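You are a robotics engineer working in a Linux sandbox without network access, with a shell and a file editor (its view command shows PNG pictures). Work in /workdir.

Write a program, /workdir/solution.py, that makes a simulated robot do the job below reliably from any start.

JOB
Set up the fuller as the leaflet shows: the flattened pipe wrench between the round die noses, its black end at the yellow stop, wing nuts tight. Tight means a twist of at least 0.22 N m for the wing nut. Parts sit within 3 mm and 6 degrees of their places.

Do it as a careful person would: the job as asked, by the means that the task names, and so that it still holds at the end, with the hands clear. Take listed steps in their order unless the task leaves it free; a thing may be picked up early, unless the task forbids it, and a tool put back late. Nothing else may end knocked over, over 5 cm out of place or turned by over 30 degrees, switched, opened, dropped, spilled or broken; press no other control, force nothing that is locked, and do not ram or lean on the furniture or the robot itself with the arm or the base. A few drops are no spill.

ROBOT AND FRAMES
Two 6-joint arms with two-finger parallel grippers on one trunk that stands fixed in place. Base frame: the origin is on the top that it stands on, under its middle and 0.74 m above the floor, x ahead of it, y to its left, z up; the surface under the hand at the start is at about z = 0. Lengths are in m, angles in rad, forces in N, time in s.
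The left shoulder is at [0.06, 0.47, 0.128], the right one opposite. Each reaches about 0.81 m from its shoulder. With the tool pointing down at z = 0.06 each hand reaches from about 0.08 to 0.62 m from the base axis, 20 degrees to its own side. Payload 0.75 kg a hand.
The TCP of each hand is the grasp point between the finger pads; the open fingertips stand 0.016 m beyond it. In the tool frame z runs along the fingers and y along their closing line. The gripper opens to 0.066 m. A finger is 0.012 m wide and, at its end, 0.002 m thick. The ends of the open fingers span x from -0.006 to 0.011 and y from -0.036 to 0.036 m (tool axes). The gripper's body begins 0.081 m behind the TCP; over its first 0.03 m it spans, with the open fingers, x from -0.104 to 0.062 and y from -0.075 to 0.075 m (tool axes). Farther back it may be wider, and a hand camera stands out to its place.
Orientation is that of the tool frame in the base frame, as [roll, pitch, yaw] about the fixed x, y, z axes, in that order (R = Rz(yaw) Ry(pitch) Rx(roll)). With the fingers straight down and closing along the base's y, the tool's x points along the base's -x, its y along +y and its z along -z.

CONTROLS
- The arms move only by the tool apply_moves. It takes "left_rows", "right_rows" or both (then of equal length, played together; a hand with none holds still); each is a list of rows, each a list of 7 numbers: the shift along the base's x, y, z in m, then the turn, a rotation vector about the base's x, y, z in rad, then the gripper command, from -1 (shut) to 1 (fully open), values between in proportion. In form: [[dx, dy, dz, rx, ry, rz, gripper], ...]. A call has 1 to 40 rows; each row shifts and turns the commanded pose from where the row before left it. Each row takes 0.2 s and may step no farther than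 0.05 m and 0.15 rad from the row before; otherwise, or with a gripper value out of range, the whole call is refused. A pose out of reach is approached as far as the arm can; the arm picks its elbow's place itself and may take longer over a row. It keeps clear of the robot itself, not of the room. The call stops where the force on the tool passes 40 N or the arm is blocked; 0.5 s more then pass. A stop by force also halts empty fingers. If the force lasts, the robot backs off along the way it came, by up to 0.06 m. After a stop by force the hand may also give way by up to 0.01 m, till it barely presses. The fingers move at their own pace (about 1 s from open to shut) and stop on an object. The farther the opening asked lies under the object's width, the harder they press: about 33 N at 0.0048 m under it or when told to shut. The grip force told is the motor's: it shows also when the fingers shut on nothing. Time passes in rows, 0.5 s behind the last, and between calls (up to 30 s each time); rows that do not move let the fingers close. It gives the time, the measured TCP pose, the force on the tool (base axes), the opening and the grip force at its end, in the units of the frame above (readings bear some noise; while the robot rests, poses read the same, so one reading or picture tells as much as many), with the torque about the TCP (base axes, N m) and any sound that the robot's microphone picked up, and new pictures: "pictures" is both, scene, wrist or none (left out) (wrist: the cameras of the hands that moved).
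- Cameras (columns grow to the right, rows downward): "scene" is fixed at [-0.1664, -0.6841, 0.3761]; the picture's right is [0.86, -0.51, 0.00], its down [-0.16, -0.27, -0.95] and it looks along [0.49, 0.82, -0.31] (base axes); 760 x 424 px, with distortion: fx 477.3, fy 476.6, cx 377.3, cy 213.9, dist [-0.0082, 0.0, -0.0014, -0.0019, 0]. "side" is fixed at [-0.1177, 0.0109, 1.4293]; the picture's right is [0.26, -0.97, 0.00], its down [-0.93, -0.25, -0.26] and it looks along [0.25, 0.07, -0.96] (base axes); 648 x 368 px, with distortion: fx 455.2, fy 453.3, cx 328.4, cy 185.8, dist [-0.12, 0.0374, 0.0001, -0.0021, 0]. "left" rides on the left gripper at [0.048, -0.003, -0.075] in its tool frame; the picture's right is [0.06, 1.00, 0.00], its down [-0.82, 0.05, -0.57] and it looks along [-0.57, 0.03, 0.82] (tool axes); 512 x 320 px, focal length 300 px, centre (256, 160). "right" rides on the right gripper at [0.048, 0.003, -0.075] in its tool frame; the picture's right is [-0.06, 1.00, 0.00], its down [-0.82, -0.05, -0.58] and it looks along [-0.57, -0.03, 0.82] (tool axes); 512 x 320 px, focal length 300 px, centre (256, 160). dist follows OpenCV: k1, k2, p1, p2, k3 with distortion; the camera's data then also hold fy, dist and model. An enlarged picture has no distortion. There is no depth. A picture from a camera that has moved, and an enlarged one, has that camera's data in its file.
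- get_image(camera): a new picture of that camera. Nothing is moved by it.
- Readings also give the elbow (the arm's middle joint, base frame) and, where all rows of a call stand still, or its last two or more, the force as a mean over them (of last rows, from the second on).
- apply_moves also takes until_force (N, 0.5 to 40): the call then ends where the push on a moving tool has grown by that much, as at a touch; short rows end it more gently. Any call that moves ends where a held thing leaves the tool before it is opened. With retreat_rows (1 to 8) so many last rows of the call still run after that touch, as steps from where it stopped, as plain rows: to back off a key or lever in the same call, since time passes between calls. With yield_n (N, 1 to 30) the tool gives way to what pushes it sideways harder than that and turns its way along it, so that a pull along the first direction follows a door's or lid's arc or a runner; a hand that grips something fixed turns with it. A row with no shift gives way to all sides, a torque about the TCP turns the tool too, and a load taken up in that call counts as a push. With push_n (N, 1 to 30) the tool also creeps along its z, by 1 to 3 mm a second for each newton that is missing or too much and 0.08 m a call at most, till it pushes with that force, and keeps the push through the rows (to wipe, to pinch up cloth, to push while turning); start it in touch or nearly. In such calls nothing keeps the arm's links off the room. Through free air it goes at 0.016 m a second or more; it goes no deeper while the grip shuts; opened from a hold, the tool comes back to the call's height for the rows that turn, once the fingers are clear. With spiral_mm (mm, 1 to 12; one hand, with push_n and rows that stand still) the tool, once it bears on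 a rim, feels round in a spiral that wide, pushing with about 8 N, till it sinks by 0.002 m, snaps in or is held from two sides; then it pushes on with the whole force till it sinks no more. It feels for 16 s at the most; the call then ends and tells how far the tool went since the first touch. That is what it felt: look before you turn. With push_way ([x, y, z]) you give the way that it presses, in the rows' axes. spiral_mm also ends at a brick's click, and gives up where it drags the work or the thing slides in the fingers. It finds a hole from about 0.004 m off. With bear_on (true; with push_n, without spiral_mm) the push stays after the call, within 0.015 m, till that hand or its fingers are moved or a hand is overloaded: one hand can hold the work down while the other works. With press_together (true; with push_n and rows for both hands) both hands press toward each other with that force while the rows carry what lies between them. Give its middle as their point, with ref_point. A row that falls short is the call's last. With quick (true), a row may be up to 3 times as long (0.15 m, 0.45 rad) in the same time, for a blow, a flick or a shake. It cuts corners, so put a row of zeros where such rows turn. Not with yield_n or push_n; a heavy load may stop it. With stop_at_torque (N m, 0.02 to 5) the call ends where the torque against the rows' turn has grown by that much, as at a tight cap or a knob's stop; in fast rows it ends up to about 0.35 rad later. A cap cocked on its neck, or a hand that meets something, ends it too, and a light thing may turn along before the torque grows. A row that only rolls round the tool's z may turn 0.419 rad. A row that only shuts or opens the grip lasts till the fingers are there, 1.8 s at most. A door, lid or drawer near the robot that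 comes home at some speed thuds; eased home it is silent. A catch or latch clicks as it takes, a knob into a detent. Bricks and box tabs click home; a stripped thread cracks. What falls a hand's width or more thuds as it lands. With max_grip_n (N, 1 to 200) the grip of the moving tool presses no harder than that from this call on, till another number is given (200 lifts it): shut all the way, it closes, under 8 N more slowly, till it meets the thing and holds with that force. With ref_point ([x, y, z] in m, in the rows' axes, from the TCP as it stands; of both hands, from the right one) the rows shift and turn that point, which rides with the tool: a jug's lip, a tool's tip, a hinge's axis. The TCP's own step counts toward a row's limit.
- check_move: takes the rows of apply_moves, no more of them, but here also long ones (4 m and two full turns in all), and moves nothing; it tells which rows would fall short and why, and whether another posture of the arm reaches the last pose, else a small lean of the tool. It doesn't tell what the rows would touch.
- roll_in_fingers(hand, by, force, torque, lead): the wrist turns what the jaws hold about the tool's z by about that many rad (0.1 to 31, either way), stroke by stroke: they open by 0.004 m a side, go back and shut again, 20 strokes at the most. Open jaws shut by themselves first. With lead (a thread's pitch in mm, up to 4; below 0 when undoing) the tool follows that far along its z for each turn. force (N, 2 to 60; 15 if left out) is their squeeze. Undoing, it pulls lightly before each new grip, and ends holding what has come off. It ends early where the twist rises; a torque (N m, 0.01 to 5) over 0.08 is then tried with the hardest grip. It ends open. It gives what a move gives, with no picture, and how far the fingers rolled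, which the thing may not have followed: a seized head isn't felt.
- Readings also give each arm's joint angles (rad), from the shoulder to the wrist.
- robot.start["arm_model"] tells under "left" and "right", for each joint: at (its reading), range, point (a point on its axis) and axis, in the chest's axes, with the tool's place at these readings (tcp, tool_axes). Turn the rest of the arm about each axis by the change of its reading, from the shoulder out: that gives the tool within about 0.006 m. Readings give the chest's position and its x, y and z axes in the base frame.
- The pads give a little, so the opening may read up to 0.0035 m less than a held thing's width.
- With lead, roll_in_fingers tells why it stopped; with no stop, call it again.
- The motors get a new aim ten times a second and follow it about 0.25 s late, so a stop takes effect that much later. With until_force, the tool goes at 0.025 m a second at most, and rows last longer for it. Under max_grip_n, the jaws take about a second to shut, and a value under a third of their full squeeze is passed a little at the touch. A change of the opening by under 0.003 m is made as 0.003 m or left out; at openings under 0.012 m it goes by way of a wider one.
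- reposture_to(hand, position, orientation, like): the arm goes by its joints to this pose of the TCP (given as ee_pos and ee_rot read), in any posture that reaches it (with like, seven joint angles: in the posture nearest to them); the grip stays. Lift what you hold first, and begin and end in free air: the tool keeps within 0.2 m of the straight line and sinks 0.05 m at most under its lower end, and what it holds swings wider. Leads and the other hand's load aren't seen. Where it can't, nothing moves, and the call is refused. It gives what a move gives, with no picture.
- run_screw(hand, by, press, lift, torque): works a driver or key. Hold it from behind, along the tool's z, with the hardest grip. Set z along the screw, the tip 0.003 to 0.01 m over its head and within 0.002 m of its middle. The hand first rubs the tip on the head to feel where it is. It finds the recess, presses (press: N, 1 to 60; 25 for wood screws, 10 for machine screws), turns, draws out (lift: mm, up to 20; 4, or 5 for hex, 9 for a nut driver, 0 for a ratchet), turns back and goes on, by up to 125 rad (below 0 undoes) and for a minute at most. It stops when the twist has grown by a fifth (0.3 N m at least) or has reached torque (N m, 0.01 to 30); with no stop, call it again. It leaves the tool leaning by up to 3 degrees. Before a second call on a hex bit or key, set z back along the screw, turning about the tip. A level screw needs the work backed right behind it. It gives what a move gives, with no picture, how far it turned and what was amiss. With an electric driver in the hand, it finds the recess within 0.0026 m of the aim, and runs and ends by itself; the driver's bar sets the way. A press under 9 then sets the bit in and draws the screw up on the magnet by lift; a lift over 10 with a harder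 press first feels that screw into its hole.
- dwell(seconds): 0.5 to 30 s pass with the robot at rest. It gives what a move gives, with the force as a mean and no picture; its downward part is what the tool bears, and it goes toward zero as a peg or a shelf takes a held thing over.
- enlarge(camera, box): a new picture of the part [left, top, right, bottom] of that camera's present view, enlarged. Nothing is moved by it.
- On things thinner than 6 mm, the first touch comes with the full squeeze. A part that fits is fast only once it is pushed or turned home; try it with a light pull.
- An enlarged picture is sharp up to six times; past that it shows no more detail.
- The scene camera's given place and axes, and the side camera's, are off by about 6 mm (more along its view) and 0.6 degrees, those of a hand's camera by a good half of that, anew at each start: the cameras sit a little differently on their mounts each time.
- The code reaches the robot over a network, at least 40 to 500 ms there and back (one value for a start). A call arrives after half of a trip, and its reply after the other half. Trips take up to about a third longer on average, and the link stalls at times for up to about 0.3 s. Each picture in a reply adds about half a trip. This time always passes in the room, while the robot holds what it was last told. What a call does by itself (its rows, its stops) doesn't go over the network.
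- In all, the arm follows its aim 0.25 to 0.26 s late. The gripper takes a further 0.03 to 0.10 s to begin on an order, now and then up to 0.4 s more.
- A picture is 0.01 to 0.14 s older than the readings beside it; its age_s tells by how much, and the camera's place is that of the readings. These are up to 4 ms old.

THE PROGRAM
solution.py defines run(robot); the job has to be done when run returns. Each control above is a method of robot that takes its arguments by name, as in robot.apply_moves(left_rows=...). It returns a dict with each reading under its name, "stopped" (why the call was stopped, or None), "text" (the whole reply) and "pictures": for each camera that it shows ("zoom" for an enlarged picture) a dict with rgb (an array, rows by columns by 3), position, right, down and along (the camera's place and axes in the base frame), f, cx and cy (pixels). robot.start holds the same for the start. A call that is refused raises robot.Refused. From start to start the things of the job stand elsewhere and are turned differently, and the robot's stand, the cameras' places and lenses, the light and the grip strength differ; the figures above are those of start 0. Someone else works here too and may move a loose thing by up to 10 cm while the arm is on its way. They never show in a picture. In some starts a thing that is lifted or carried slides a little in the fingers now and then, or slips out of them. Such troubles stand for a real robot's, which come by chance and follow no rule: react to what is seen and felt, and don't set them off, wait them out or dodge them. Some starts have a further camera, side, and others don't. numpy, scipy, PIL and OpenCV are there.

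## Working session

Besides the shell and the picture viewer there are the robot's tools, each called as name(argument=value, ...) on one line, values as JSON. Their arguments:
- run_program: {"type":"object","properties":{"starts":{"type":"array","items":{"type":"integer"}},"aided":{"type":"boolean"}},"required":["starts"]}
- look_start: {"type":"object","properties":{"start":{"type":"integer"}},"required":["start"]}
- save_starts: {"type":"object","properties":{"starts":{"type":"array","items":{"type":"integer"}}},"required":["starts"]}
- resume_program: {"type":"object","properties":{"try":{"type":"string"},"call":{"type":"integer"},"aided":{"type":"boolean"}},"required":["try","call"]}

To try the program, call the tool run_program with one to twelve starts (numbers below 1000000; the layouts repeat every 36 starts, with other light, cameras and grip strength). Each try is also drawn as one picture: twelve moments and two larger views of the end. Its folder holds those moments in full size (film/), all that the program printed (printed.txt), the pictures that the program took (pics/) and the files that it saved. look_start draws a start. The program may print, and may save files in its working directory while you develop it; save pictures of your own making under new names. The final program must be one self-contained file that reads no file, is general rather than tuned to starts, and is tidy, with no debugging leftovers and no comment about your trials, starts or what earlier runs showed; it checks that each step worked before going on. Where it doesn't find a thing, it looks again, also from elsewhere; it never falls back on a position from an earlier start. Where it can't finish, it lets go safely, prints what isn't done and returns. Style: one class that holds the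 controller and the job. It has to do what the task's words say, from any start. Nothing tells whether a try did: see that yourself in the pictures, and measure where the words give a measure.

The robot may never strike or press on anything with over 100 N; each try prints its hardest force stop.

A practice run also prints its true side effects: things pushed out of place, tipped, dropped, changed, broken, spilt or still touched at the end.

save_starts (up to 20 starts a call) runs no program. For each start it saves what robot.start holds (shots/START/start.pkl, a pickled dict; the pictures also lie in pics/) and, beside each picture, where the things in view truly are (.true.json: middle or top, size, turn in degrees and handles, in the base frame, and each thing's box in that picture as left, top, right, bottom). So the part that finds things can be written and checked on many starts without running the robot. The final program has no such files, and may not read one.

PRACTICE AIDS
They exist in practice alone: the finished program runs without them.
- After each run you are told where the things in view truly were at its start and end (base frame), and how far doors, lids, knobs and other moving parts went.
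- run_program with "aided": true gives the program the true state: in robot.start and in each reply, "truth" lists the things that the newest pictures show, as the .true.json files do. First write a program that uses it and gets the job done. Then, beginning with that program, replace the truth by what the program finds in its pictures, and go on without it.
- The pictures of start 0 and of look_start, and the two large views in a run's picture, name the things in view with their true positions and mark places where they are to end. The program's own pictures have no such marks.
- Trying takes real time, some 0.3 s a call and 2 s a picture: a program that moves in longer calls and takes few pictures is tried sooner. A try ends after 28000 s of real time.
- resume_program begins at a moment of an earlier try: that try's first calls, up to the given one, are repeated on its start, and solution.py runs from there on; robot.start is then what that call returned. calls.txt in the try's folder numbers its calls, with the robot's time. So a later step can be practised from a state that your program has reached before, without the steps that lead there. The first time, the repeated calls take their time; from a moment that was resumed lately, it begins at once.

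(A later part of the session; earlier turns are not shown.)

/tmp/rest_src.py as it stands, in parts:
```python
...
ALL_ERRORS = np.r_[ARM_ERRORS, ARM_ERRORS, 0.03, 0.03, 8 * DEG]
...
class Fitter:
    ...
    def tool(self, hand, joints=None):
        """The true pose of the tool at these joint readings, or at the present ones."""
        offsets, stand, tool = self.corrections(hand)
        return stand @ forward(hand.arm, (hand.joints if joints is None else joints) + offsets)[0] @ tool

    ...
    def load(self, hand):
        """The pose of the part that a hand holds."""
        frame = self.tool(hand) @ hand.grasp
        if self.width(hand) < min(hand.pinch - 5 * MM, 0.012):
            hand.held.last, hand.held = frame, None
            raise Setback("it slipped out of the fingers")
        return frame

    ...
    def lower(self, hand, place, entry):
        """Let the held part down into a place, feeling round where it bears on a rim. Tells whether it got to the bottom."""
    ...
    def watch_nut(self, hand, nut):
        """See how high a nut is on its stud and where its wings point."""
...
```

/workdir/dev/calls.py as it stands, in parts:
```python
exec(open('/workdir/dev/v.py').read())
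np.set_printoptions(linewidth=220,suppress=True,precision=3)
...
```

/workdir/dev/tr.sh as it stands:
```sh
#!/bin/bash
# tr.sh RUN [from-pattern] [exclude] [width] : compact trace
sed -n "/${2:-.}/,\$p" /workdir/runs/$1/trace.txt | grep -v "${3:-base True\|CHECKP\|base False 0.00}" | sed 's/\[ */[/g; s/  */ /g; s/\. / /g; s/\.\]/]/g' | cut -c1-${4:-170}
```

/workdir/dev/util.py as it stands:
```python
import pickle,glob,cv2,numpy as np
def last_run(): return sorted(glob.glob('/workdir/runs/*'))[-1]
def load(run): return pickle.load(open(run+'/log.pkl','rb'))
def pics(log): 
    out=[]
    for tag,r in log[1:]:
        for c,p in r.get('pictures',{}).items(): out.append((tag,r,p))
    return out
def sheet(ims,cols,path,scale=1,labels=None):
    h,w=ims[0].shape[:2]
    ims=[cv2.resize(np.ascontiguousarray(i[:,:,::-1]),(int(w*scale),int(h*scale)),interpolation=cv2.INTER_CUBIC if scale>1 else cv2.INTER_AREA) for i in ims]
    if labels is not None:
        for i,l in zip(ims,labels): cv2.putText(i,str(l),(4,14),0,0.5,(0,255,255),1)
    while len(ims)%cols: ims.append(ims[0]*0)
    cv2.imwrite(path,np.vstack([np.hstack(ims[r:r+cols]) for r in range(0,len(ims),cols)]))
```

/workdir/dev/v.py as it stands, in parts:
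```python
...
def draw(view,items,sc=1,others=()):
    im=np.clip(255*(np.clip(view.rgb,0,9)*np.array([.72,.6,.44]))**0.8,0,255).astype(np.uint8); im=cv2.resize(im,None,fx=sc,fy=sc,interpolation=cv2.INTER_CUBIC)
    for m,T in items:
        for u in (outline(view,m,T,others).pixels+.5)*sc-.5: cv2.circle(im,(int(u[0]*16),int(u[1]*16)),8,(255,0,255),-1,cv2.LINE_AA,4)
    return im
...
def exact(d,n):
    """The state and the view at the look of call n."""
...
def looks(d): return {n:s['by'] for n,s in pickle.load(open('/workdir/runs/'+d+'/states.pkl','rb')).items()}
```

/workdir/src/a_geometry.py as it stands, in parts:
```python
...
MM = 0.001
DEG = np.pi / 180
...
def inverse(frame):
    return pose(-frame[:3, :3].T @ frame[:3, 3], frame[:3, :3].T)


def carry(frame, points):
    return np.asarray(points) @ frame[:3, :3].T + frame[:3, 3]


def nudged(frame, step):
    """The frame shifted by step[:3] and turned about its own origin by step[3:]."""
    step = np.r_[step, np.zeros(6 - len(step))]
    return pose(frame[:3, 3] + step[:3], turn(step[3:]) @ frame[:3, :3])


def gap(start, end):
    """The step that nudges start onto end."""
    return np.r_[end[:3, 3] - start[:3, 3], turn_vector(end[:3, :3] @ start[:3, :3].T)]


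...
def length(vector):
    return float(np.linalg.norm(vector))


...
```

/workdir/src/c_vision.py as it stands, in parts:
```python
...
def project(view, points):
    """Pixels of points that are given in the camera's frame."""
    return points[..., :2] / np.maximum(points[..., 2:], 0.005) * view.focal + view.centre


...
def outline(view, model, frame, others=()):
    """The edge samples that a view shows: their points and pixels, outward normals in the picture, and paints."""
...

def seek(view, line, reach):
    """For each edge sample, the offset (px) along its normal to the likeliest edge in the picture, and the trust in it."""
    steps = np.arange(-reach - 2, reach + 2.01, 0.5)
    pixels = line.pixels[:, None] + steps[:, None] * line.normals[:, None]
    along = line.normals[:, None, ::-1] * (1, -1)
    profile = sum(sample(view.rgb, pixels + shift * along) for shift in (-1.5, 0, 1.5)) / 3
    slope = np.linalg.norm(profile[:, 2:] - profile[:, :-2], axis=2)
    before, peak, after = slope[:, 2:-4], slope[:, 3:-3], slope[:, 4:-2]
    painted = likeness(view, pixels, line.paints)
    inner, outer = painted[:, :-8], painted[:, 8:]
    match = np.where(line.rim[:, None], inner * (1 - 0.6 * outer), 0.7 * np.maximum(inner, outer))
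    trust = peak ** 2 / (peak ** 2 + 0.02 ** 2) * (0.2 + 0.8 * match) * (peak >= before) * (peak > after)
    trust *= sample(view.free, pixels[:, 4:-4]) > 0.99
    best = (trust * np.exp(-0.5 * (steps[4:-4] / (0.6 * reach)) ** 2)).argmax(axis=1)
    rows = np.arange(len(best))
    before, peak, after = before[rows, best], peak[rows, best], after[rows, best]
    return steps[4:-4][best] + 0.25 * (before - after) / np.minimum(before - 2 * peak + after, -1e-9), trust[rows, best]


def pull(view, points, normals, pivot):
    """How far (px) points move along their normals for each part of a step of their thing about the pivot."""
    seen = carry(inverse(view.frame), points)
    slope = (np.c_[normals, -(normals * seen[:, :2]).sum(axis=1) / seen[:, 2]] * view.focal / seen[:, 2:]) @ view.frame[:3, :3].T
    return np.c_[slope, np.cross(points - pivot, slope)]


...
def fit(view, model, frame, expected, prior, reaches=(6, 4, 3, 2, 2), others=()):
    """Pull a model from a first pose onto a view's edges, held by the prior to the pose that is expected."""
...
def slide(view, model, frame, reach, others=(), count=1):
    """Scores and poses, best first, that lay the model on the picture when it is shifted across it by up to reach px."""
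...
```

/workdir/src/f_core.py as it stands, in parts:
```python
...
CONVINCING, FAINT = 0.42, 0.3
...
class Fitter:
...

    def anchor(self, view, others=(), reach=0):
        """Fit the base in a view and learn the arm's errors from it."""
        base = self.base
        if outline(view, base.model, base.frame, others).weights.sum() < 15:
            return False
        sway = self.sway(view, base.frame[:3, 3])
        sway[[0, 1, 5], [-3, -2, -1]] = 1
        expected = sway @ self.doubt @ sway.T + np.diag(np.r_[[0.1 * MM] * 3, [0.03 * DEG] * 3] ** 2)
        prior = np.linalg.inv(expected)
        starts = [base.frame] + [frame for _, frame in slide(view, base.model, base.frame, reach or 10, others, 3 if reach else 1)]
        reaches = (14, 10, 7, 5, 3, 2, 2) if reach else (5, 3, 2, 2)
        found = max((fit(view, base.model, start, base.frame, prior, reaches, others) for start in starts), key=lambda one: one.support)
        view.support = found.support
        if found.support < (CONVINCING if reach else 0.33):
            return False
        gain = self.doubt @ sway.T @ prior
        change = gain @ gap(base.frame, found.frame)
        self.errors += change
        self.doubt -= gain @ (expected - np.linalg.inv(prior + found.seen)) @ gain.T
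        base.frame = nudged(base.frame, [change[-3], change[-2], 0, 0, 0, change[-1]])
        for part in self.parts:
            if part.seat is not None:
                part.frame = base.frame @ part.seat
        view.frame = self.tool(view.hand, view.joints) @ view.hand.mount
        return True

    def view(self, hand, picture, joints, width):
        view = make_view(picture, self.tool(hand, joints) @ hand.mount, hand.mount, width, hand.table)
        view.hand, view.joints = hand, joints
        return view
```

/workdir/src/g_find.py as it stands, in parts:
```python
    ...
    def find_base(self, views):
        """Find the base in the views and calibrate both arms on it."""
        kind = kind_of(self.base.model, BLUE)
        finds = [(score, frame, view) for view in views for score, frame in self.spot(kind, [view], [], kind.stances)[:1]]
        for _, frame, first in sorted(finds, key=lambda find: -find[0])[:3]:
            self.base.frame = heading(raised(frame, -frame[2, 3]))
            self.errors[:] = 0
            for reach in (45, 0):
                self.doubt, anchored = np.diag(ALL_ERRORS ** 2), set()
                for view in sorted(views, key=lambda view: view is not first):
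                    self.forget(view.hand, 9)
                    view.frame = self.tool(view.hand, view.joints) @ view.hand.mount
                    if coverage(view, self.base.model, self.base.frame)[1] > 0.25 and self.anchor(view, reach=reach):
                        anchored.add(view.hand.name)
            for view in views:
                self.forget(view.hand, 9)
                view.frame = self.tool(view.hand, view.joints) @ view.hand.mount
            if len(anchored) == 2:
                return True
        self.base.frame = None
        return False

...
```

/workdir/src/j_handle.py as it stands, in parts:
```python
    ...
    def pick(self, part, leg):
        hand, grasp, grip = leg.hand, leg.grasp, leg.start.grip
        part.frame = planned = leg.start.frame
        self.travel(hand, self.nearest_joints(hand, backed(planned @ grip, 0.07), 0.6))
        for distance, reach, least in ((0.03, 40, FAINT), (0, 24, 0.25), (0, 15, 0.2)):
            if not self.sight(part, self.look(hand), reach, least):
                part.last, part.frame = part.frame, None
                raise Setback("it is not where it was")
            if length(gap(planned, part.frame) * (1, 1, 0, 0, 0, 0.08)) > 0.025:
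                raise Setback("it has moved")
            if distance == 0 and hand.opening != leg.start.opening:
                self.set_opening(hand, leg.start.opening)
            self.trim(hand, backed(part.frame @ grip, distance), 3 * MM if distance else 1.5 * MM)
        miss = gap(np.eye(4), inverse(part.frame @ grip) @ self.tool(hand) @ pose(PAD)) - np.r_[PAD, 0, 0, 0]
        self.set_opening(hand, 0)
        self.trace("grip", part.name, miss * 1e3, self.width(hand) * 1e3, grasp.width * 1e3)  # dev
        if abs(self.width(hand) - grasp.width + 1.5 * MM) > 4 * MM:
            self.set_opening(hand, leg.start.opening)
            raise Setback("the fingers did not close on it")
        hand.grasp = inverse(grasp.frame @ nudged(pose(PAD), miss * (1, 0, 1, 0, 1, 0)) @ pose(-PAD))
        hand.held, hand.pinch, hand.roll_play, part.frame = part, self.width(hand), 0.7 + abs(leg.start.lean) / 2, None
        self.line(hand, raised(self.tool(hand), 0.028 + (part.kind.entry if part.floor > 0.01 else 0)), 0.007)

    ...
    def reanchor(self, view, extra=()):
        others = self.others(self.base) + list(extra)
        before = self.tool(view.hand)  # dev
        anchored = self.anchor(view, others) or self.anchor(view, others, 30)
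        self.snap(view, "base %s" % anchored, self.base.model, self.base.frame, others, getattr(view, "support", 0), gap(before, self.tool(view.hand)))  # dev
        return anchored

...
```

```bash
cd /workdir && cat > dev/t_anchor.py <<'EOF'
exec(open('/workdir/dev/v.py').read())
import inspect as I
np.set_printoptions(linewidth=220,suppress=True,precision=2)
src=open('/workdir/src/c_vision.py').read(); sk=src[src.index('def seek'):src.index('def pull')]
rng=np.random.default_rng(0); R={}
for d in sys.argv[1:]:
    for n,by in looks(d).items():
        if by!='measure': continue
        F,v=exact(d,n); base=F.base; hand=v.hand
        if length(F.tool(hand)[:2,3]-base.frame[:2,3])>0.13: continue
        others=F.others(base)+[(hand.held.model,F.tool(hand)@hand.grasp)]
        line=outline(v,base.model,base.frame,others)
        if line.weights.sum()<15: continue
        sway=F.sway(v,base.frame[:3,3]); prior=np.linalg.inv(sway@(F.doubt+0.1*np.diag(ALL_ERRORS**2))@sway.T+np.diag(np.r_[[0.1*MM]*3,[0.03*DEG]*3]**2))
        row=[]
        for th in (0.02,0.012):
            exec(sk.replace('0.02 ** 2','%g ** 2'%th))
            starts=[base.frame]+[f for _,f in slide(v,base.model,base.frame,30,others,3)]
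            fits=[fit(v,base.model,s,base.frame,prior,(14,10,7,5,3,2,2),others) for s in starts[:2]]+[fit(v,base.model,s,base.frame,prior,(5,3,2,2),others) for s in starts[:1]]
            best=max(fits,key=lambda f:f.support); px=lambda T:project(v,carry(inverse(v.frame)@T,line.points))
            wrong=[]
            for k in range(4):
                s=nudged(best.frame,np.r_[rng.normal(size=2)*5*MM,0]); f=fit(v,base.model,s,s,prior,(5,3,2,2),others)
                if np.sqrt((((px(f.frame)-px(best.frame))*line.normals).sum(1)**2).mean())>3: wrong.append(f.support)
            row+=[best.support,max(wrong,default=0)]
        R.setdefault((d,hand.name),[]).append(row)
        if row[0]<0.38: print(d,n,hand.held.name,'w%.0f'%line.weights.sum(),np.array(row),flush=True)
for k,r in R.items(): r=np.array(r); print(k,len(r),'min',r.min(0)[[0,2]],'median',np.median(r,0),'max wrong',r.max(0)[[1,3]])
EOF
(python3 dev/t_anchor.py 024_start46 024_start48 > /tmp/f0.txt & python3 dev/t_anchor.py 024_start38 024_start36 024_start61 > /tmp/f1.txt; wait); cat /tmp/f0.txt /tmp/f1.txt
```

```text
024_start46 48 short die w199 [0.32 0.21 0.34 0.21]
024_start46 51 short die w195 [0.31 0.16 0.34 0.21]
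024_start46 58 short die w151 [0.3  0.2  0.32 0.13]
024_start46 63 short die w196 [0.32 0.15 0.35 0.24]
024_start46 70 short die w168 [0.28 0.15 0.31 0.16]
024_start46 75 short die w193 [0.3  0.16 0.33 0.2 ]
024_start46 81 short die w153 [0.34 0.21 0.37 0.24]
024_start46 86 short die w179 [0.31 0.16 0.35 0.2 ]
024_start46 148 short die w214 [0.33 0.2  0.36 0.22]
024_start48 48 short die w269 [0.36 0.17 0.39 0.25]
('024_start46', 'right') 14 min [0.28 0.31] median [0.33 0.2  0.36 0.23] max wrong [0.34 0.39]
('024_start46', 'left') 11 min [0.33 0.36] median [0.48 0.28 0.52 0.29] max wrong [0.4  0.43]
('024_start48', 'right') 15 min [0.36 0.39] median [0.57 0.21 0.6  0.38] max wrong [0.46 0.69]
('024_start48', 'left') 5 min [0.47 0.49] median [0.5  0.33 0.52 0.35] max wrong [0.46 0.43]
024_start36 73 short die w190 [0.37 0.19 0.4  0.19]
('024_start38', 'right') 19 min [0.41 0.44] median [0.61 0.27 0.63 0.28] max wrong [0.41 0.45]
('024_start38', 'left') 3 min [0.58 0.61] median [0.59 0.24 0.61 0.29] max wrong [0.29 0.33]
('024_start36', 'left') 13 min [0.37 0.4 ] median [0.53 0.26 0.57 0.34] max wrong [0.45 0.46]
('024_start36', 'right') 7 min [0.52 0.55] median [0.63 0.24 0.64 0.23] max wrong [0.3  0.34]
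('024_start61', 'right') 10 min [0.38 0.41] median [0.63 0.33 0.65 0.35] max wrong [0.38 0.39]
('024_start61', 'left') 9 min [0.48 0.51] median [0.53 0.3  0.57 0.3 ] max wrong [0.4  0.81]
```

```bash
cd /workdir && python3 - <<'EOF'
s=open('src/f_core.py').read()
old=s[s.index("    def anchor(self"):s.index("        gain = self.doubt")]
new='''    def anchor(self, view, others=(), reach=30, least=0.24):
        """Fit the base in a view, up to reach px from where it is expected, and learn the arm's errors from it."""
        base = self.base
        if outline(view, base.model, base.frame, others).weights.sum() < 15:
            return False
        sway = self.sway(view, base.frame[:3, 3])
        sway[[0, 1, 5], [-3, -2, -1]] = 1
        expected = sway @ self.doubt @ sway.T + np.diag(np.r_[[0.1 * MM] * 3, [0.03 * DEG] * 3] ** 2)
        prior = np.linalg.inv(expected)
        found = fit(view, base.model, base.frame, base.frame, prior, (5, 3, 2, 2), others)
        starts = [base.frame] + [frame for _, frame in slide(view, base.model, base.frame, reach, others, reach // 15)]
        for start in starts:
            other = fit(view, base.model, start, base.frame, prior, (14, 10, 7, 5, 3, 2, 2), others)
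            found = other if other.support > found.support + 0.02 else found
        view.support = found.support  # dev
        if found.support < least:
            return False
'''
s=s.replace(old,new); open('src/f_core.py','w').write(s)
s=open('src/g_find.py').read()
s=s.replace("for reach in (45, 0):","for reach in (45, 15):").replace("self.anchor(view, reach=reach):","self.anchor(view, (), reach, CONVINCING if reach > 15 else FAINT):")
open('src/g_find.py','w').write(s)
s=open('src/j_handle.py').read()
s=s.replace("anchored = self.anchor(view, others) or self.anchor(view, others, 30)","anchored = self.anchor(view, others)")
s=s.replace("((0.03, 40, FAINT), (0, 24, 0.25), (0, 15, 0.2))","((0.03, 40, FAINT), (0, 24, 0.22), (0, 15, 0.17))")
open('src/j_handle.py','w').write(s)
EOF
cat > /tmp/a.py <<'EOF'
exec(open('/workdir/dev/v.py').read())
np.set_printoptions(linewidth=220,suppress=True,precision=1)
ims=[]
for d in ('024_start46',):
  for n,by in looks(d).items():
    if by not in('measure','insert','watch_nut') : continue
    F,v=exact(d,n); hand=v.hand; others=F.others(F.base)+([(hand.held.model,F.tool(hand)@hand.grasp)] if hand.held else []); T=F.tool(hand); t0=time.time()
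    ok=F.anchor(v,others); g=gap(T,F.tool(hand))*1e3
    if getattr(v,'support',1)<0.42 or length(g[:3])>2: print(n,by,ok,round(getattr(v,'support',0),2),g,'%.1fs'%(time.time()-t0))
    if n in(48,51,58,70,119,148): ims.append(draw(v,[(F.base.model,F.base.frame)],1,others))
sheet(ims,3,'/tmp/s.jpg')
EOF
python3 /tmp/a.py
```

```text
48 measure True 0.32 [-3.4  0.3 -4.2  0.7  7.5 -7.1] 0.2s
51 measure True 0.29 [-3.5  0.4 -3.3  2.1  6.4 -6.2] 0.2s
58 measure True 0.3 [-3.6  0.8 -3.   6.1  6.1 -6.5] 0.1s
63 measure True 0.32 [-4.   0.  -4.1 -1.5  7.5 -7.6] 0.2s
70 measure True 0.31 [-3.1  0.8 -3.2  6.5  6.4 -5.9] 0.2s
75 measure True 0.3 [-3.7  0.4 -4.2  1.4  6.9 -6.4] 0.2s
81 measure True 0.34 [-3.5  0.5 -2.8  4.3  7.7 -7.4] 0.2s
86 measure True 0.31 [-3.6  0.4 -4.1  1.   7.  -7.1] 0.2s
119 measure True 0.46 [-3.3 -0.1 -1.2 -1.3  6.3 -8.8] 0.1s
146 measure True 0.43 [ 2.2 -0.1  1.   3.4 -3.5 -5.5] 0.2s
148 measure True 0.33 [-0.   0.1  0.1  0.8 -0.1  0.3] 0.2s
160 insert True 0.35 [ 0.3  0.2  0.3  0.5 -0.9 -0.5] 0.2s
184 insert True 0.39 [ 0.1  0.1  0.   0.5 -0.1 -0.7] 0.2s
```

View /tmp/s.jpg

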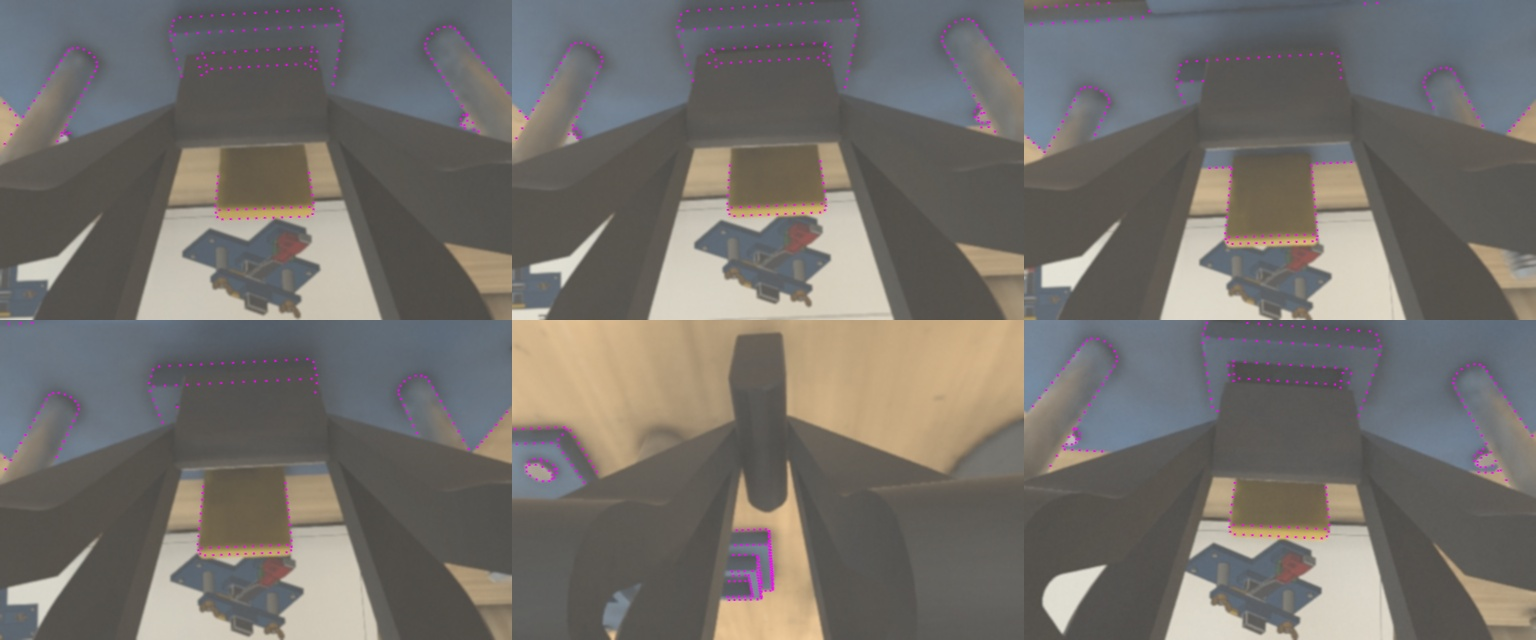

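```bash
cd /workdir && dev/tr.sh 024_start46 "LEG wing" "base False 0.00\|CHECKP\|base True\|sight\|held" 120 | awk 'NR<8 || NR>18' | head -50; dev/tr.sh 024_start48 "^25[0-9] " "base False 0.00\|CHECKP" 150 | head -30
```

```text
325 546s LEG wing nut right 0.42 True 20.40 0.00
330 554s SETBACK it is not where it was
336 559s LEG wing nut right 3.09 True 44.00 0.00
344 585s grip wing nut [0 1.1 -0.3 1.3 -3.1 5.3] 42.90 44.00
349 593s hover [-1.3 0.6 28.2 4 4.8 -3.9]
352 596s hover [0.9 -0.5 14.5 -4.1 -3.1 2.9]
354 599s lower [0.1 -0.1 0.8 -0.6 -1.4 -4.1] [4 6.6 7 ]
392 672s nut 85.1 0.21 [-0.1 0.2 -0.1 -4 -0.5 -7.3]
392 672s SETBACK the nut does not show on its stud
396 676s nut 84.8 0.26 [-0.1 0.2 -0.4 -2.7 -0.6 1.2]
399 682s stroke 1 3.12 True 0.15 19.80 [-4.9 0.6 -1.3]
402 687s nut 84.4 0.21 [-0 0.2 0.3 -3.9 0.4 -0.3]
402 687s SETBACK the nut does not show on its stud
406 691s nut 84.2 0.27 [-0 0.2 0.1 -2.5 -0.4 -7.2]
410 698s stroke 1 3.12 True 0.15 19.80 [-5.2 0.8 -3.8]
413 703s nut 83.7 0.20 [-0 0.2 0.2 -3.5 0.2 -18.1]
413 703s SETBACK the nut does not show on its stud
417 707s nut 83.1 0.25 [-0.1 0.1 -0.4 -1.3 -0.4 -26.7]
421 714s stroke 1 3.13 True 0.14 19.80 [-5.1 0.7 -3.2]
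424 719s nut 82.7 0.22 [-0 0.2 0.3 -3.6 -0.2 4.6]
424 719s SETBACK the nut does not show on its stud
428 723s nut 82.6 0.26 [-0 0.2 0.2 -2.6 -0.4 -2.3]
431 729s stroke 1 3.13 True 0.16 19.80 [-3.7 0.7 -4.1]
434 734s nut 82.3 0.20 [-0 0.2 0.5 -3.4 -0.1 -12.5]
434 734s SETBACK the nut does not show on its stud
438 738s nut 82.0 0.25 [-0 0.1 0.2 -2.3 -0.3 -12.1]
442 745s stroke 1 3.13 True 0.14 19.80 [-4.4 0.7 -2.8]
445 750s nut 81.3 0.21 [-0 0.2 0.1 -3.1 0.3 1 ]
445 750s SETBACK the nut does not show on its stud
449 754s nut 81.0 0.26 [-0.1 0.1 -0.2 -1.8 -0.5 -14.7]
453 760s stroke 1 3.12 True 0.14 19.80 [-3.8 0.5 -3.4]
456 766s nut 81.0 0.24 [-0 0.2 0.7 -2.8 -0.3 12.9]
458 770s stroke 2 3.12 True 0.18 19.80 [-6.2 0.5 -0.8]
461 776s nut 80.1 0.21 [-0 0.3 -0.2 -4.3 -0.1 -3.9]
461 776s SETBACK the nut does not show on its stud
465 779s nut 80.4 0.27 [-0.1 0.1 0.1 -1.8 -1.2 -13.4]
468 785s stroke 1 3.12 True 0.17 19.80 [-4.2 0.5 -0.9]
471 790s nut 79.9 0.23 [-0.1 0.3 0.2 -3.5 -0.8 7.4]
477 803s stroke 2 3.13 True 0.12 19.80 [-5 0.2 -1.3]
480 808s nut 78.9 0.20 [-0.1 0.2 -0.2 -3.1 -0.6 1 ]
480 808s SETBACK the nut does not show on its stud
484 812s nut 79.5 0.24 [-0.1 0.1 0.4 -1.7 -1 -10.8]
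487 820s stopped stopped in row 18 (left hand): the torque grew by the amount asked; the commanded pose is now the measu
487 820s snug -0.24 0.30 -0.44
488 821s snug 0.44 0.30 -0.45
489 822s snug 0.82 0.30 -0.48
490 823s stroke 1 1.60 False -0.36 19.60 [-2.5 -2.6 -1 ]
493 826s nut 78.9 0.27 [0.1 0.1 -0.2 -1.6 1.4 667.3]
497 838s LEG wing nut right 5.51 True 44.00 30.00
505 849s grip wing nut [-0.1 0.4 0.8 -0.9 8.8 -3.7] 42.90 44.00
251 395s lower [-0.1 -0.1 2.2 1.3 2.6 -1.5] [1.4 0.7 3.3]
251 395s seated [-0.1 -0.1 2.2 1.3 2.6 -1.5]
255 400s base True 0.60 [0 -0.1 -0.1 -0.7 -0.4 0.8]
255 400s SITS wing nut 0.34 0.59 SLID off 3.3 0.59 [-0.1 -0 -0.1 6.3 7.6 143.6]
258 403s base True 0.59 [-0.1 -0.1 -0.2 -0.3 -0 1.1]
258 403s SITS wing nut 0.31 0.48 SLID off 3.1 0.48 [0.3 -0 -0.1 10.9 -26.3 127.1]
261 407s base True 0.61 [-0.2 0.2 0.1 1.2 0.5 1.3]
261 407s SITS wing nut 0.36 0.54 SLID off 3.1 0.54 [-0.3 -0.2 0.4 -8.3 23.2 134.3]
261 407s SETBACK it does not sit in its place
263 407s LEG wing nut right 3.04 True 44.00 0.00
266 419s sight wing nut p0.65 0.46 [0.1 -0.5 0.4 3 -0.9 19.2]
268 421s sight wing nut p0.58 0.39 [-0 -0 0.2 5.1 -0.4 -0.5]
270 424s sight wing nut p0.50 0.27 [0.1 0.2 -0.6 6.4 -0.1 1.6]
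271 426s grip wing nut [0.3 0.1 -0.3 -2.7 10.7 -4.8] 42.90 44.00
273 428s held wing nut 0.38 0.39 0.38 [-0.6 -0.1 -0.3 0.1 -2.6 1.6]
273 428s base True 0.68 [0 0 -0.1 0 0.2 -0.4]
276 431s held wing nut 0.34 0.35 0.34 [-0.1 -0.1 -0.1 -0.2 -0.8 0.2]
276 431s base True 0.68 [-0 -0.4 -0.1 -0.9 0.2 1 ]
276 431s hover [0.5 1.3 28.2 4.2 1.2 6.3]
279 434s held wing nut 0.32 0.32 0.32 [-0 -0 -0 -1.1 0.2 0.5]
279 434s base True 0.69 [0 0.1 0 0.7 -0.1 0.1]
279 434s hover [0.1 -0 15.2 0.9 -0 -2.5]
281 437s lower [0 -0.9 -0.1 -4.4 3.5 -1.1] [1.6 1.9 7.1]
281 437s seated [0 -0.9 -0.1 -4.4 3.5 -1.1]
285 442s base True 0.66 [-0.1 -0.2 -0.1 -0.5 0.3 0.4]
285 442s SITS wing nut 0.48 0.50 off 0.9 0.48 [-0 -0.2 -0.8 8.1 0.6 -4 ]
288 447s base True 0.56 [-0.1 -0.2 -0.2 -1.2 0.4 0.9]
288 447s nut 86.9 0.58 [0 -0.5 -0.1 6.4 0.1 -6.3]
292 458s stroke 1 3.13 True 0.10 19.90 [5.3 -0.5 -3.4]
295 464s base True 0.52 [-0 -0.2 -0.1 -1 0.1 0.3]
```

```bash
cd /workdir && cat > /tmp/a.py <<'EOF'
exec(open('/workdir/dev/v.py').read())
np.set_printoptions(linewidth=220,suppress=True,precision=1)
ims=[]
for d in ('024_start46','024_start38'):
  out=[]
  for n,by in looks(d).items():
    if by not in('watch_nut',) : continue
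    F,v=exact(d,n); hand=v.hand; nut=min([p for p in F.parts if p.name=='wing nut' and p.seat is not None],key=lambda p:length(p.frame[:3,3]-F.tool(hand)[:3,3]))
    nut.goal=nut.seat; F.look=lambda h:v; F.snap=lambda v,l,m,f,o,s,g: l[:3]=='nut' and out.append('%d:%s/%.2f'%(n,l[4:],s))
    with suppress(Setback): F.watch_nut(hand,nut)
    if n in(392,413,480,484,493,445): ims.append(draw(v,[(nut.model,nut.frame)],1,F.others(nut)))
  print(d,' '.join(out))
sheet(ims[:6],3,'/tmp/s.jpg')
EOF
python3 /tmp/a.py
```

```text
024_start46 366:87.2/0.34 375:86.5/0.41 381:85.6/0.32 385:85.8/0.37 392:84.9/0.39 396:84.5/0.42 402:83.9/0.43 406:84.0/0.43 413:83.4/0.32 417:82.9/0.39 424:82.6/0.36 428:82.5/0.43 434:81.8/0.37 438:81.9/0.37 445:81.1/0.36 449:81.0/0.44 456:80.7/0.35 461:80.0/0.36 465:80.5/0.44 471:79.8/0.43 480:79.0/0.40 484:79.6/0.37 493:78.9/0.35 524:86.9/0.42 530:86.7/0.39 535:86.0/0.39 540:85.5/0.40 545:84.5/0.38 550:84.0/0.42 554:83.4/0.39 560:82.5/0.45 564:82.4/0.42 570:81.9/0.42 574:82.1/0.43 580:81.2/0.36 584:81.3/0.37 590:80.5/0.41 594:80.7/0.41 600:80.3/0.34 605:79.9/0.34
024_start38 369:86.8/0.57 375:86.0/0.55 380:85.2/0.56 385:84.9/0.55 391:84.2/0.52 396:83.5/0.57 402:82.6/0.56 408:81.6/0.53 414:80.9/0.55 419:80.6/0.56 424:79.7/0.55 430:78.8/0.53 436:78.4/0.51 445:77.5/0.54 491:88.2/0.61 500:87.3/0.62 506:86.7/0.58 511:86.3/0.61 517:85.4/0.61 523:84.4/0.61 528:83.6/0.58 537:82.8/0.59 542:82.3/0.60 549:81.7/0.60 555:80.7/0.59 561:80.1/0.58 566:79.4/0.56 574:78.4/0.50
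```

View /tmp/s.jpg

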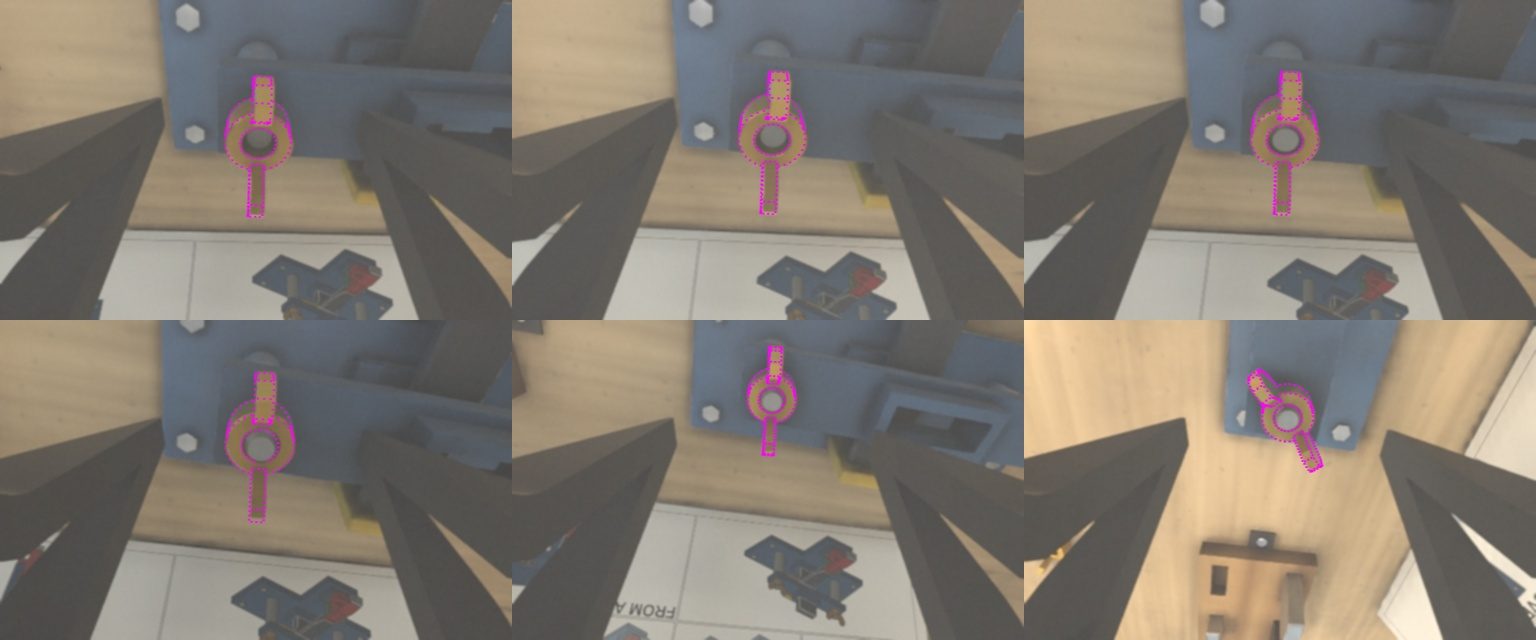

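```bash
cd /workdir && cat > dev/slips.py <<'EOF'
exec(open('/workdir/dev/v.py').read())
import re,os
np.set_printoptions(linewidth=220,suppress=True,precision=3)
for d in sorted(glob.glob('/workdir/runs/'+sys.argv[1])):
    if not os.path.exists(d+'/trace.txt'): continue
    L=load(d); T=open(d+'/trace.txt').read().splitlines(); ngrip=0
    for i,l in enumerate(T):
        m=re.match(r'(\d+) (\d+)s grip (.*?) \[',l)
        if m: grip=m; ngrip+=1
        if 'left the tool' in l or ('slipped out' in l and not any('left the tool' in x for x in T[i-3:i])):
            n=int(l.split()[0]); name,kw,r=L[n]; h=[k[:-5] for k in kw if k.endswith('_rows')][0]; g=L[int(grip[1])][2]
            print(d[-11:],n,'grip#',ngrip,grip[3],'calls after grip',n-int(grip[1]),'dt %.1f'%(r['t']-g['t']),(r['stopped'] or '')[:18],'of',len(kw[h+'_rows']),'moved',np.array(r[h+'_ee_pos'])-g[h+'_ee_pos'],[x for x in r['text'].splitlines() if 'sound' in x.lower() or 'heard' in x.lower()])
EOF
python3 dev/slips.py '0[12]*'
```

```text
/021_start0 160 grip# 5 sleeve calls after grip 2 dt 2.6 stopped in row 1 ( of 1 moved [-0.001  0.001  0.026] []
/021_start1 108 grip# 3 wrench calls after grip 4 dt 8.4 stopped in row 14  of 31 moved [ 0.009 -0.068  0.317] ['heard: thud, thud']
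/021_start2 125 grip# 4 wrench calls after grip 4 dt 7.6 stopped in row 16  of 20 moved [-0.051 -0.354  0.109] []
021_start20 233 grip# 6 guide calls after grip 1 dt 2.9 stopped in row 5 ( of 5 moved [ 0.001 -0.001  0.027] []
/021_start5 109 grip# 3 wrench calls after grip 4 dt 8.3 stopped in row 20  of 40 moved [ 0.043 -0.151  0.229] ['heard: thud']
024_start37 79 grip# 2 stock rest calls after grip 4 dt 4.9 stopped in row 5 ( of 27 moved [-0.     0.001  0.124] []
024_start37 219 grip# 7 sleeve calls after grip 1 dt 2.0 stopped in row 5 ( of 5 moved [-0.     0.     0.027] []
024_start40 41 grip# 1 short die calls after grip 1 dt 2.3 stopped in row 5 ( of 5 moved [ 0.    -0.     0.027] []
024_start41 261 grip# 8 wing nut calls after grip 1 dt 2.0 stopped in row 5 ( of 5 moved [ 0.    -0.     0.025] []
024_start41 290 grip# 9 wing nut calls after grip 1 dt 2.4 stopped in row 5 ( of 5 moved [-0.     0.001  0.03 ] []
024_start41 578 grip# 13 long die calls after grip 4 dt 4.4 stopped in row 4 ( of 17 moved [0.003 0.004 0.089] []
```

```bash
cd /workdir && dev/tr.sh 024_start41 "." "base \|CHECKP\|stroke\|snug\|  nut \|hover\|lower\|held.* 0\.[0-9]* \[" 150 | grep -A9 "left the tool" | head -70
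```

```text
261 406s stopped stopped in row 5 (right hand): the held thing left the tool; the commanded pose is now the measured one
262 406s SETBACK it slipped out of the fingers
268 414s sight wing nut p0.93 0.60 [0.9 1.5 -24.3 0.7 1.3 3.1]
270 414s LEG wing nut right 9.46 True 20.40 0.00
273 447s sight wing nut p0.69 0.38 [-0 -0.3 0.1 -2.6 -1.5 -5 ]
275 450s sight wing nut p0.58 0.25 [-0.1 -0.2 0.2 -1.8 -0.3 -4.3]
275 450s SETBACK it is not where it was
279 454s sight wing nut p0.94 0.64 [0.3 0.2 -0.2 1 0.7 3 ]
281 454s LEG wing nut right 11.54 False 44.00 10.00
284 488s sight wing nut p0.79 0.52 [0.4 -0.4 -0.2 0.5 0.4 -2.6]
--
290 497s stopped stopped in row 5 (right hand): the held thing left the tool; the commanded pose is now the measured one
291 498s SETBACK it slipped out of the fingers
297 506s sight wing nut p0.94 0.63 [-0.1 0.6 -28.8 0.7 0.8 -1.4]
299 506s LEG wing nut right 17.54 False 44.00 10.00
302 540s sight wing nut p0.78 0.53 [0.2 -1.1 -0.3 0.9 0.8 -5.2]
304 542s sight wing nut p0.77 0.48 [-0.2 0 -0.2 -1.4 -0.8 -1.7]
306 544s sight wing nut p0.78 0.42 [0 -0.4 0.4 -3.2 -3.3 0.1]
307 546s grip wing nut [0.8 -0.1 0.1 -3.3 -5.6 -4.2] 42.70 44.00
321 572s LEG wing nut left 0.05 True 20.40 0.00
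324 579s sight wing nut p0.64 0.39 [0.5 -0.7 -0.9 -0.8 -0.2 6.1]
--
578 1034s stopped stopped in row 4 (right hand): the held thing left the tool; the commanded pose is now the measured one
578 1034s SETBACK the way was blocked
583 1040s sight long die p0.25 0.13 [4.5 3.6 -86.2 -0.3 3.6 8.3]
586 1042s sight long die p0.15 0.03 [-4 2.7 -86.3 -0.3 0.5 9.6]
586 1042s long die [(0.48, [272.0, -493.0, 7.0], -0.0)]
586 1042s SETBACK no hand can take it
586 1042s SETBACK no hand can take it
586 1042s SETBACK no hand can take it
586 1042s SETBACK no hand can take it
586 1042s SETBACK no hand can take it
```

```bash
cd /workdir && cat dev/x_keep.py dev/x_keep2.py dev/t_keep.py; ls runs/*/keep* 2>/dev/null; dev/tr.sh 024_start44 "CHECKPOINT wrench" "base " 330 | head -8
```

```text
def EXPERIMENT(F):
    rng=np.random.default_rng(int(F.now['left_ee_pos'][0]*1e5)); out=[]
    for hand in F.hands:
        F.line(hand, raised(F.tool(hand), max(0.3 - F.tool(hand)[2, 3], 0)), 0.03); F.park(hand)
    for hand in F.hands:
        for k in range(260):
            w=rng.uniform(-20,125)*DEG; z=rng.uniform(0.012,0.05) if k%3 else rng.uniform(0.05,0.14)
            az=rng.uniform(0,2*np.pi); tilt=rng.uniform(0,70)*DEG*(k%5>0)
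            way=np.array([np.cos(w),-hand.side*np.sin(w),0])
            Rm=turn(tilt*np.array([np.cos(az),np.sin(az),0]))@turn(Z*rng.uniform(-np.pi,np.pi))@DOWN
            for tries in range(30):
                Q=[]
                for r in np.arange(0.27,0.07,-0.006):
                    q=backward(hand.arm,pose(hand.arm.points[1]*(1,1,0)+r*way+Z*z,Rm))
                    if abs(q[0])>1.33 or q[2]>3.0 or (np.minimum(q-hand.arm.limits[:,0],hand.arm.limits[:,1]-q)[[1,3,4,5]]<0).any() or (Q and abs(q-Q[-1]).max()>.4):
                        if Q: break
                        continue
                    Q.append(q)
                if len(Q)>=10 and Q[0][2]<2.6: break
                az=rng.uniform(0,2*np.pi); tilt=rng.uniform(0,75)*DEG; Rm=turn(tilt*np.array([np.cos(az),np.sin(az),0]))@turn(Z*rng.uniform(-np.pi,np.pi))@DOWN
            else: continue
            lead=in_steps(hand.arm,[F.aim(hand),Q[0]],0.15,0.7); Q=(lead+Q[1:])[:41]
            t=F.robot.check_move(**{hand.name+'_rows':rows_through(hand.arm,Q,OPEN)})['text']
            out.append((hand.name,np.array(Q),len(lead),t))
    pickle.dump((out,{h.name:h.arm for h in F.hands}),open('keep.pkl','wb'))
    hand=F.hands[1]
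    for k,roll in enumerate((0,1.57)):
        q=F.joints_for(hand,pose((0.25,-0.4,0.1),DOWN)); q[5]=roll; F.glide(hand,[q])
        F.robot.get_image(camera='scene')
    hand=F.hands[0]
    q=F.joints_for(hand,pose((0.3,0.05,0.2),turn(X*-70*DEG)@turn(Z*90*DEG)@DOWN)); F.glide(hand,[np.clip(q,*hand.arm.limits.T)]); F.look(hand); F.robot.enlarge(camera='left',box=[100,0,412,195])
def EXPERIMENT(F):
    for hand in F.hands:
        F.line(hand, raised(F.tool(hand), max(0.3 - F.tool(hand)[2, 3], 0)), 0.03); F.park(hand)
    hand=F.hands[1]
    for r,z in((0.2,0.04),(0.3,0.04),(0.3,0.25),(0.42,0.04)):
        for w in(-150,-120,-100,-80,-60,76,80,90,100,110,120,130,145,160):
            T=pose((0.06+r*np.cos(w*DEG),-0.47+r*np.sin(w*DEG),z),turn(Z*w*DEG)@DOWN); q=backward(hand.arm,T)
            t=F.robot.check_move(right_rows=rows_through(hand.arm,in_steps(hand.arm,[F.aim(hand),q],0.1,0.4),OPEN))['text']
            F.trace(r,z,w,t.replace("right hand would fall short:","").replace("the arm would meet the robot's body","BODY")[:260])
exec(open('/workdir/dev/v.py').read())
np.set_printoptions(precision=3,suppress=True,linewidth=200)
import re,collections
from scipy.optimize import least_squares
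B=[];OK=[]
for d in glob.glob('runs/013_*'):
    out,arms=pickle.load(open(d+'/keep.pkl','rb'))
    for h,Q,n,t in out:
        m=re.search(r'row (\d+): ([^;]*);',t); k=int(m.group(1)) if m else None
        if k is None: OK.append((arms[h],Q[-1]))
        elif k>=n and 'body' in t: B.append((arms[h],(Q[k-1]+Q[k])/2))
print(len(B),len(OK))
def feats(L):
    T=[];E=[]
    for arm,q in L:
        t,ax,pt=forward(arm,q); o=arm.points[1]*(1,1,0); T.append(nudged(t,-o)); E.append(pt-o)
    return np.array(T),np.array(E),np.array([q for _,q in L])
T,E,Q=feats(B)
print('bend pct',np.percentile(Q[:,2],[1,5,25,50,75,95,99]))
def seg(p,a,b):
    d=b-a; s=np.clip(((p-a)*d).sum(-1)/(d*d).sum(-1),0,1); return np.linalg.norm(p-a-s[...,None]*d,axis=-1)
def P(T,l): return T[:,:3,:3]@np.array(l)+T[:,:3,3]
def terms(x,T,E,Q):
    top=np.array([0,0,x[0]]); z0=np.array([0,0,x[1]]); out=[]
    for i in range(5):
        a=x[2+4*i:6+4*i]
        out.append(np.min([seg(P(T,(a[0],s*a[1],a[2])),z0,top) for s in(1,-1)],0)-a[3])
    out.append((x[22]-Q[:,2])*.3)
    return np.array(out)
best=None; rng=np.random.default_rng(0)
for tr in range(14):
    x0=np.array([.128,0,0,.03,0,.13,0,.05,-.09,.12,-.08,0,-.11,.12,.04,0,-.1,.12,0,0,-.18,.14,2.9])+rng.normal(0,.015,23)
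    r=least_squares(lambda x:terms(x,T,E,Q).min(0),x0,loss='soft_l1',f_scale=.004)
    if best is None or r.cost<best.cost: best=r
x=best.x; t=terms(x,T,E,Q); print(x[:2],x[2:22].reshape(5,4),x[22],np.bincount(t.argmin(0)),np.percentile(t.min(0),[1,5,25,50,75,95,99])*1e3,sep='\n')
print('ok ones',np.percentile(terms(x,*feats(OK)).min(0),[1,5,25])*1e3)
bad=abs(t.min(0))>.012; print(np.c_[Q[bad],t.min(0)[bad],T[bad,2,3]][:15])
runs/011_start29/keep.pkl
runs/011_start3/keep.pkl
runs/013_start29/keep.pkl
runs/013_start3/keep.pkl
116 195s CHECKPOINT wrench
119 195s refused left hand would fall short: row 10 (row 10: the arm would meet the robot's body; short by 0.072 m and 0.035 rad; no clear posture reaches the last pose from here)
120 195s refused left hand would fall short: row 10 (row 10: the arm would meet the robot's body; short by 0.077 m and 0.035 rad; no clear posture reaches the last pose from here)
125 195s refused left hand would fall short: row 10 (row 10: the arm would meet the robot's body; short by 0.074 m and 0.035 rad; no clear posture reaches the last pose from here)
127 195s refused left hand would fall short: row 10 (row 10: the arm would meet the robot's body; short by 0.063 m and 0.017 rad; no clear posture reaches the last pose from here)
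128 195s refused left hand would fall short: row 10 (row 10: the arm would meet the robot's body; short by 0.052 m and 0.017 rad; no clear posture reaches the last pose from here)
130 195s SETBACK no hand can take it
131 199s CHECKPOINT wrench
```

```bash
cd /workdir && timeout 500 python3 dev/t_keep.py 2>&1 | tail -32; dev/tr.sh 024_start44 "." "base \|refused\|CHECKP" 200 | head -12; ls runs/024_start44/pics | head -30 | tr '\n' ' '
```

```text
956 43
bend pct [2.261 2.343 2.514 2.618 2.678 2.76  2.801]
[0.035 0.035]
[[ 0.002  0.033 -0.014  0.13 ]
 [ 0.01   0.045 -0.037  0.131]
 [-0.134  0.022 -0.115  0.1  ]
 [ 0.151  0.008  0.272  0.188]
 [-0.003 -0.031 -0.078  0.159]]
2.891627599724333
[358 214  36  28 320]
[-20.567 -13.111  -4.714  -0.005   4.572  12.33   17.908]
ok ones [-38.936  -8.446   0.555]
[[ 0.068 -0.072  2.6    0.404  1.663  1.1   -0.014  0.096]
 [ 1.159 -0.055  2.698  0.897  1.178 -1.473  0.026  0.045]
 [ 0.662  0.168  2.701  0.906  1.152 -0.653 -0.012  0.016]
 [ 0.923  0.296  2.691  0.934  1.293 -0.784 -0.017  0.029]
 [ 1.226  0.253  2.521  0.723  1.457  1.382  0.015  0.049]
 [ 0.73  -0.836  2.704  0.134  1.101  2.76   0.02   0.09 ]
 [ 0.505 -0.272  2.414  0.007  1.708  2.207  0.014  0.119]
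 [ 1.106  0.451  2.234 -0.263  1.642 -1.175  0.013  0.031]
 [ 0.744 -0.39   2.628  0.013  0.902 -2.046  0.012  0.043]
 [ 0.74  -0.394  2.623 -0.001  0.912 -2.069  0.014  0.045]
 [ 0.515 -0.258  2.745  0.678  0.75  -0.757  0.024  0.015]
 [-0.542 -0.376  2.53   0.314  1.654 -2.772 -0.013  0.115]
 [ 0.421 -0.02   2.35   0.146  1.786  1.568  0.022  0.112]
 [-0.014  0.289  2.257  0.223  1.726  0.644  0.014  0.068]
 [ 0.836  0.408  2.242 -0.264  1.591  2.022  0.014  0.028]]
30 50s rack 0.50
30 50s guide [(0.53, [418.0, 258.0, 0.0], 1.0)]
30 50s wrench [(0.49, [211.0, 486.0, 1.0], 1.0)]
30 50s stock rest [(0.39, [169.0, 172.0, -0.0], 1.0)]
30 50s wing nut [(0.46, [100.0, -130.0, 0.0], 1.0), (0.41, [227.0, -244.0, -0.0], 1.0)]
30 50s sleeve [(0.39, [112.0, -25.0, 0.0], 1.0), (0.28, [257.0, 185.0, -0.0], 1.0), (0.12, [606.0, 468.0, 0.0], 1.0)]
60 116s sleeve [(0.43, [258.0, 185.0, -0.0], 1.0), (0.03, [-117.0, -94.0, 11.0], -0.0), (0.0, [544.0, -576.0, 11.0], 0.0)]
62 116s LEG short die right 2.48 True 44.00 30.00
66 130s sight short die p0.97 0.84 [3.4 -2.6 0 0.1 -0.2 -3.1]
70 134s sight short die p0.97 0.79 [0.5 0.3 0.2 -0 -0.1 -4.3]
72 136s sight short die p0.99 0.66 [0.2 0.2 -0.1 0 0.2 1 ]
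73 138s grip short die [-0.8 1 -0 -1.3 0.3 -3.7] 43.50 44.00
000_left.json 000_left.png 000_right.json 000_right.png 000_scene.json 000_scene.png 000_side.json 000_side.png 006_left.json 006_left.png 008_left.json 008_left.png 011_left.json 011_left.png 013_left.json 013_left.png 016_left.json 016_left.png 018_left.json 018_left.png 024_right.json 024_right.png 027_right.json 027_right.png 029_right.json 029_right.png 032_right.json 032_right.png 034_right.json 034_right.png 
```

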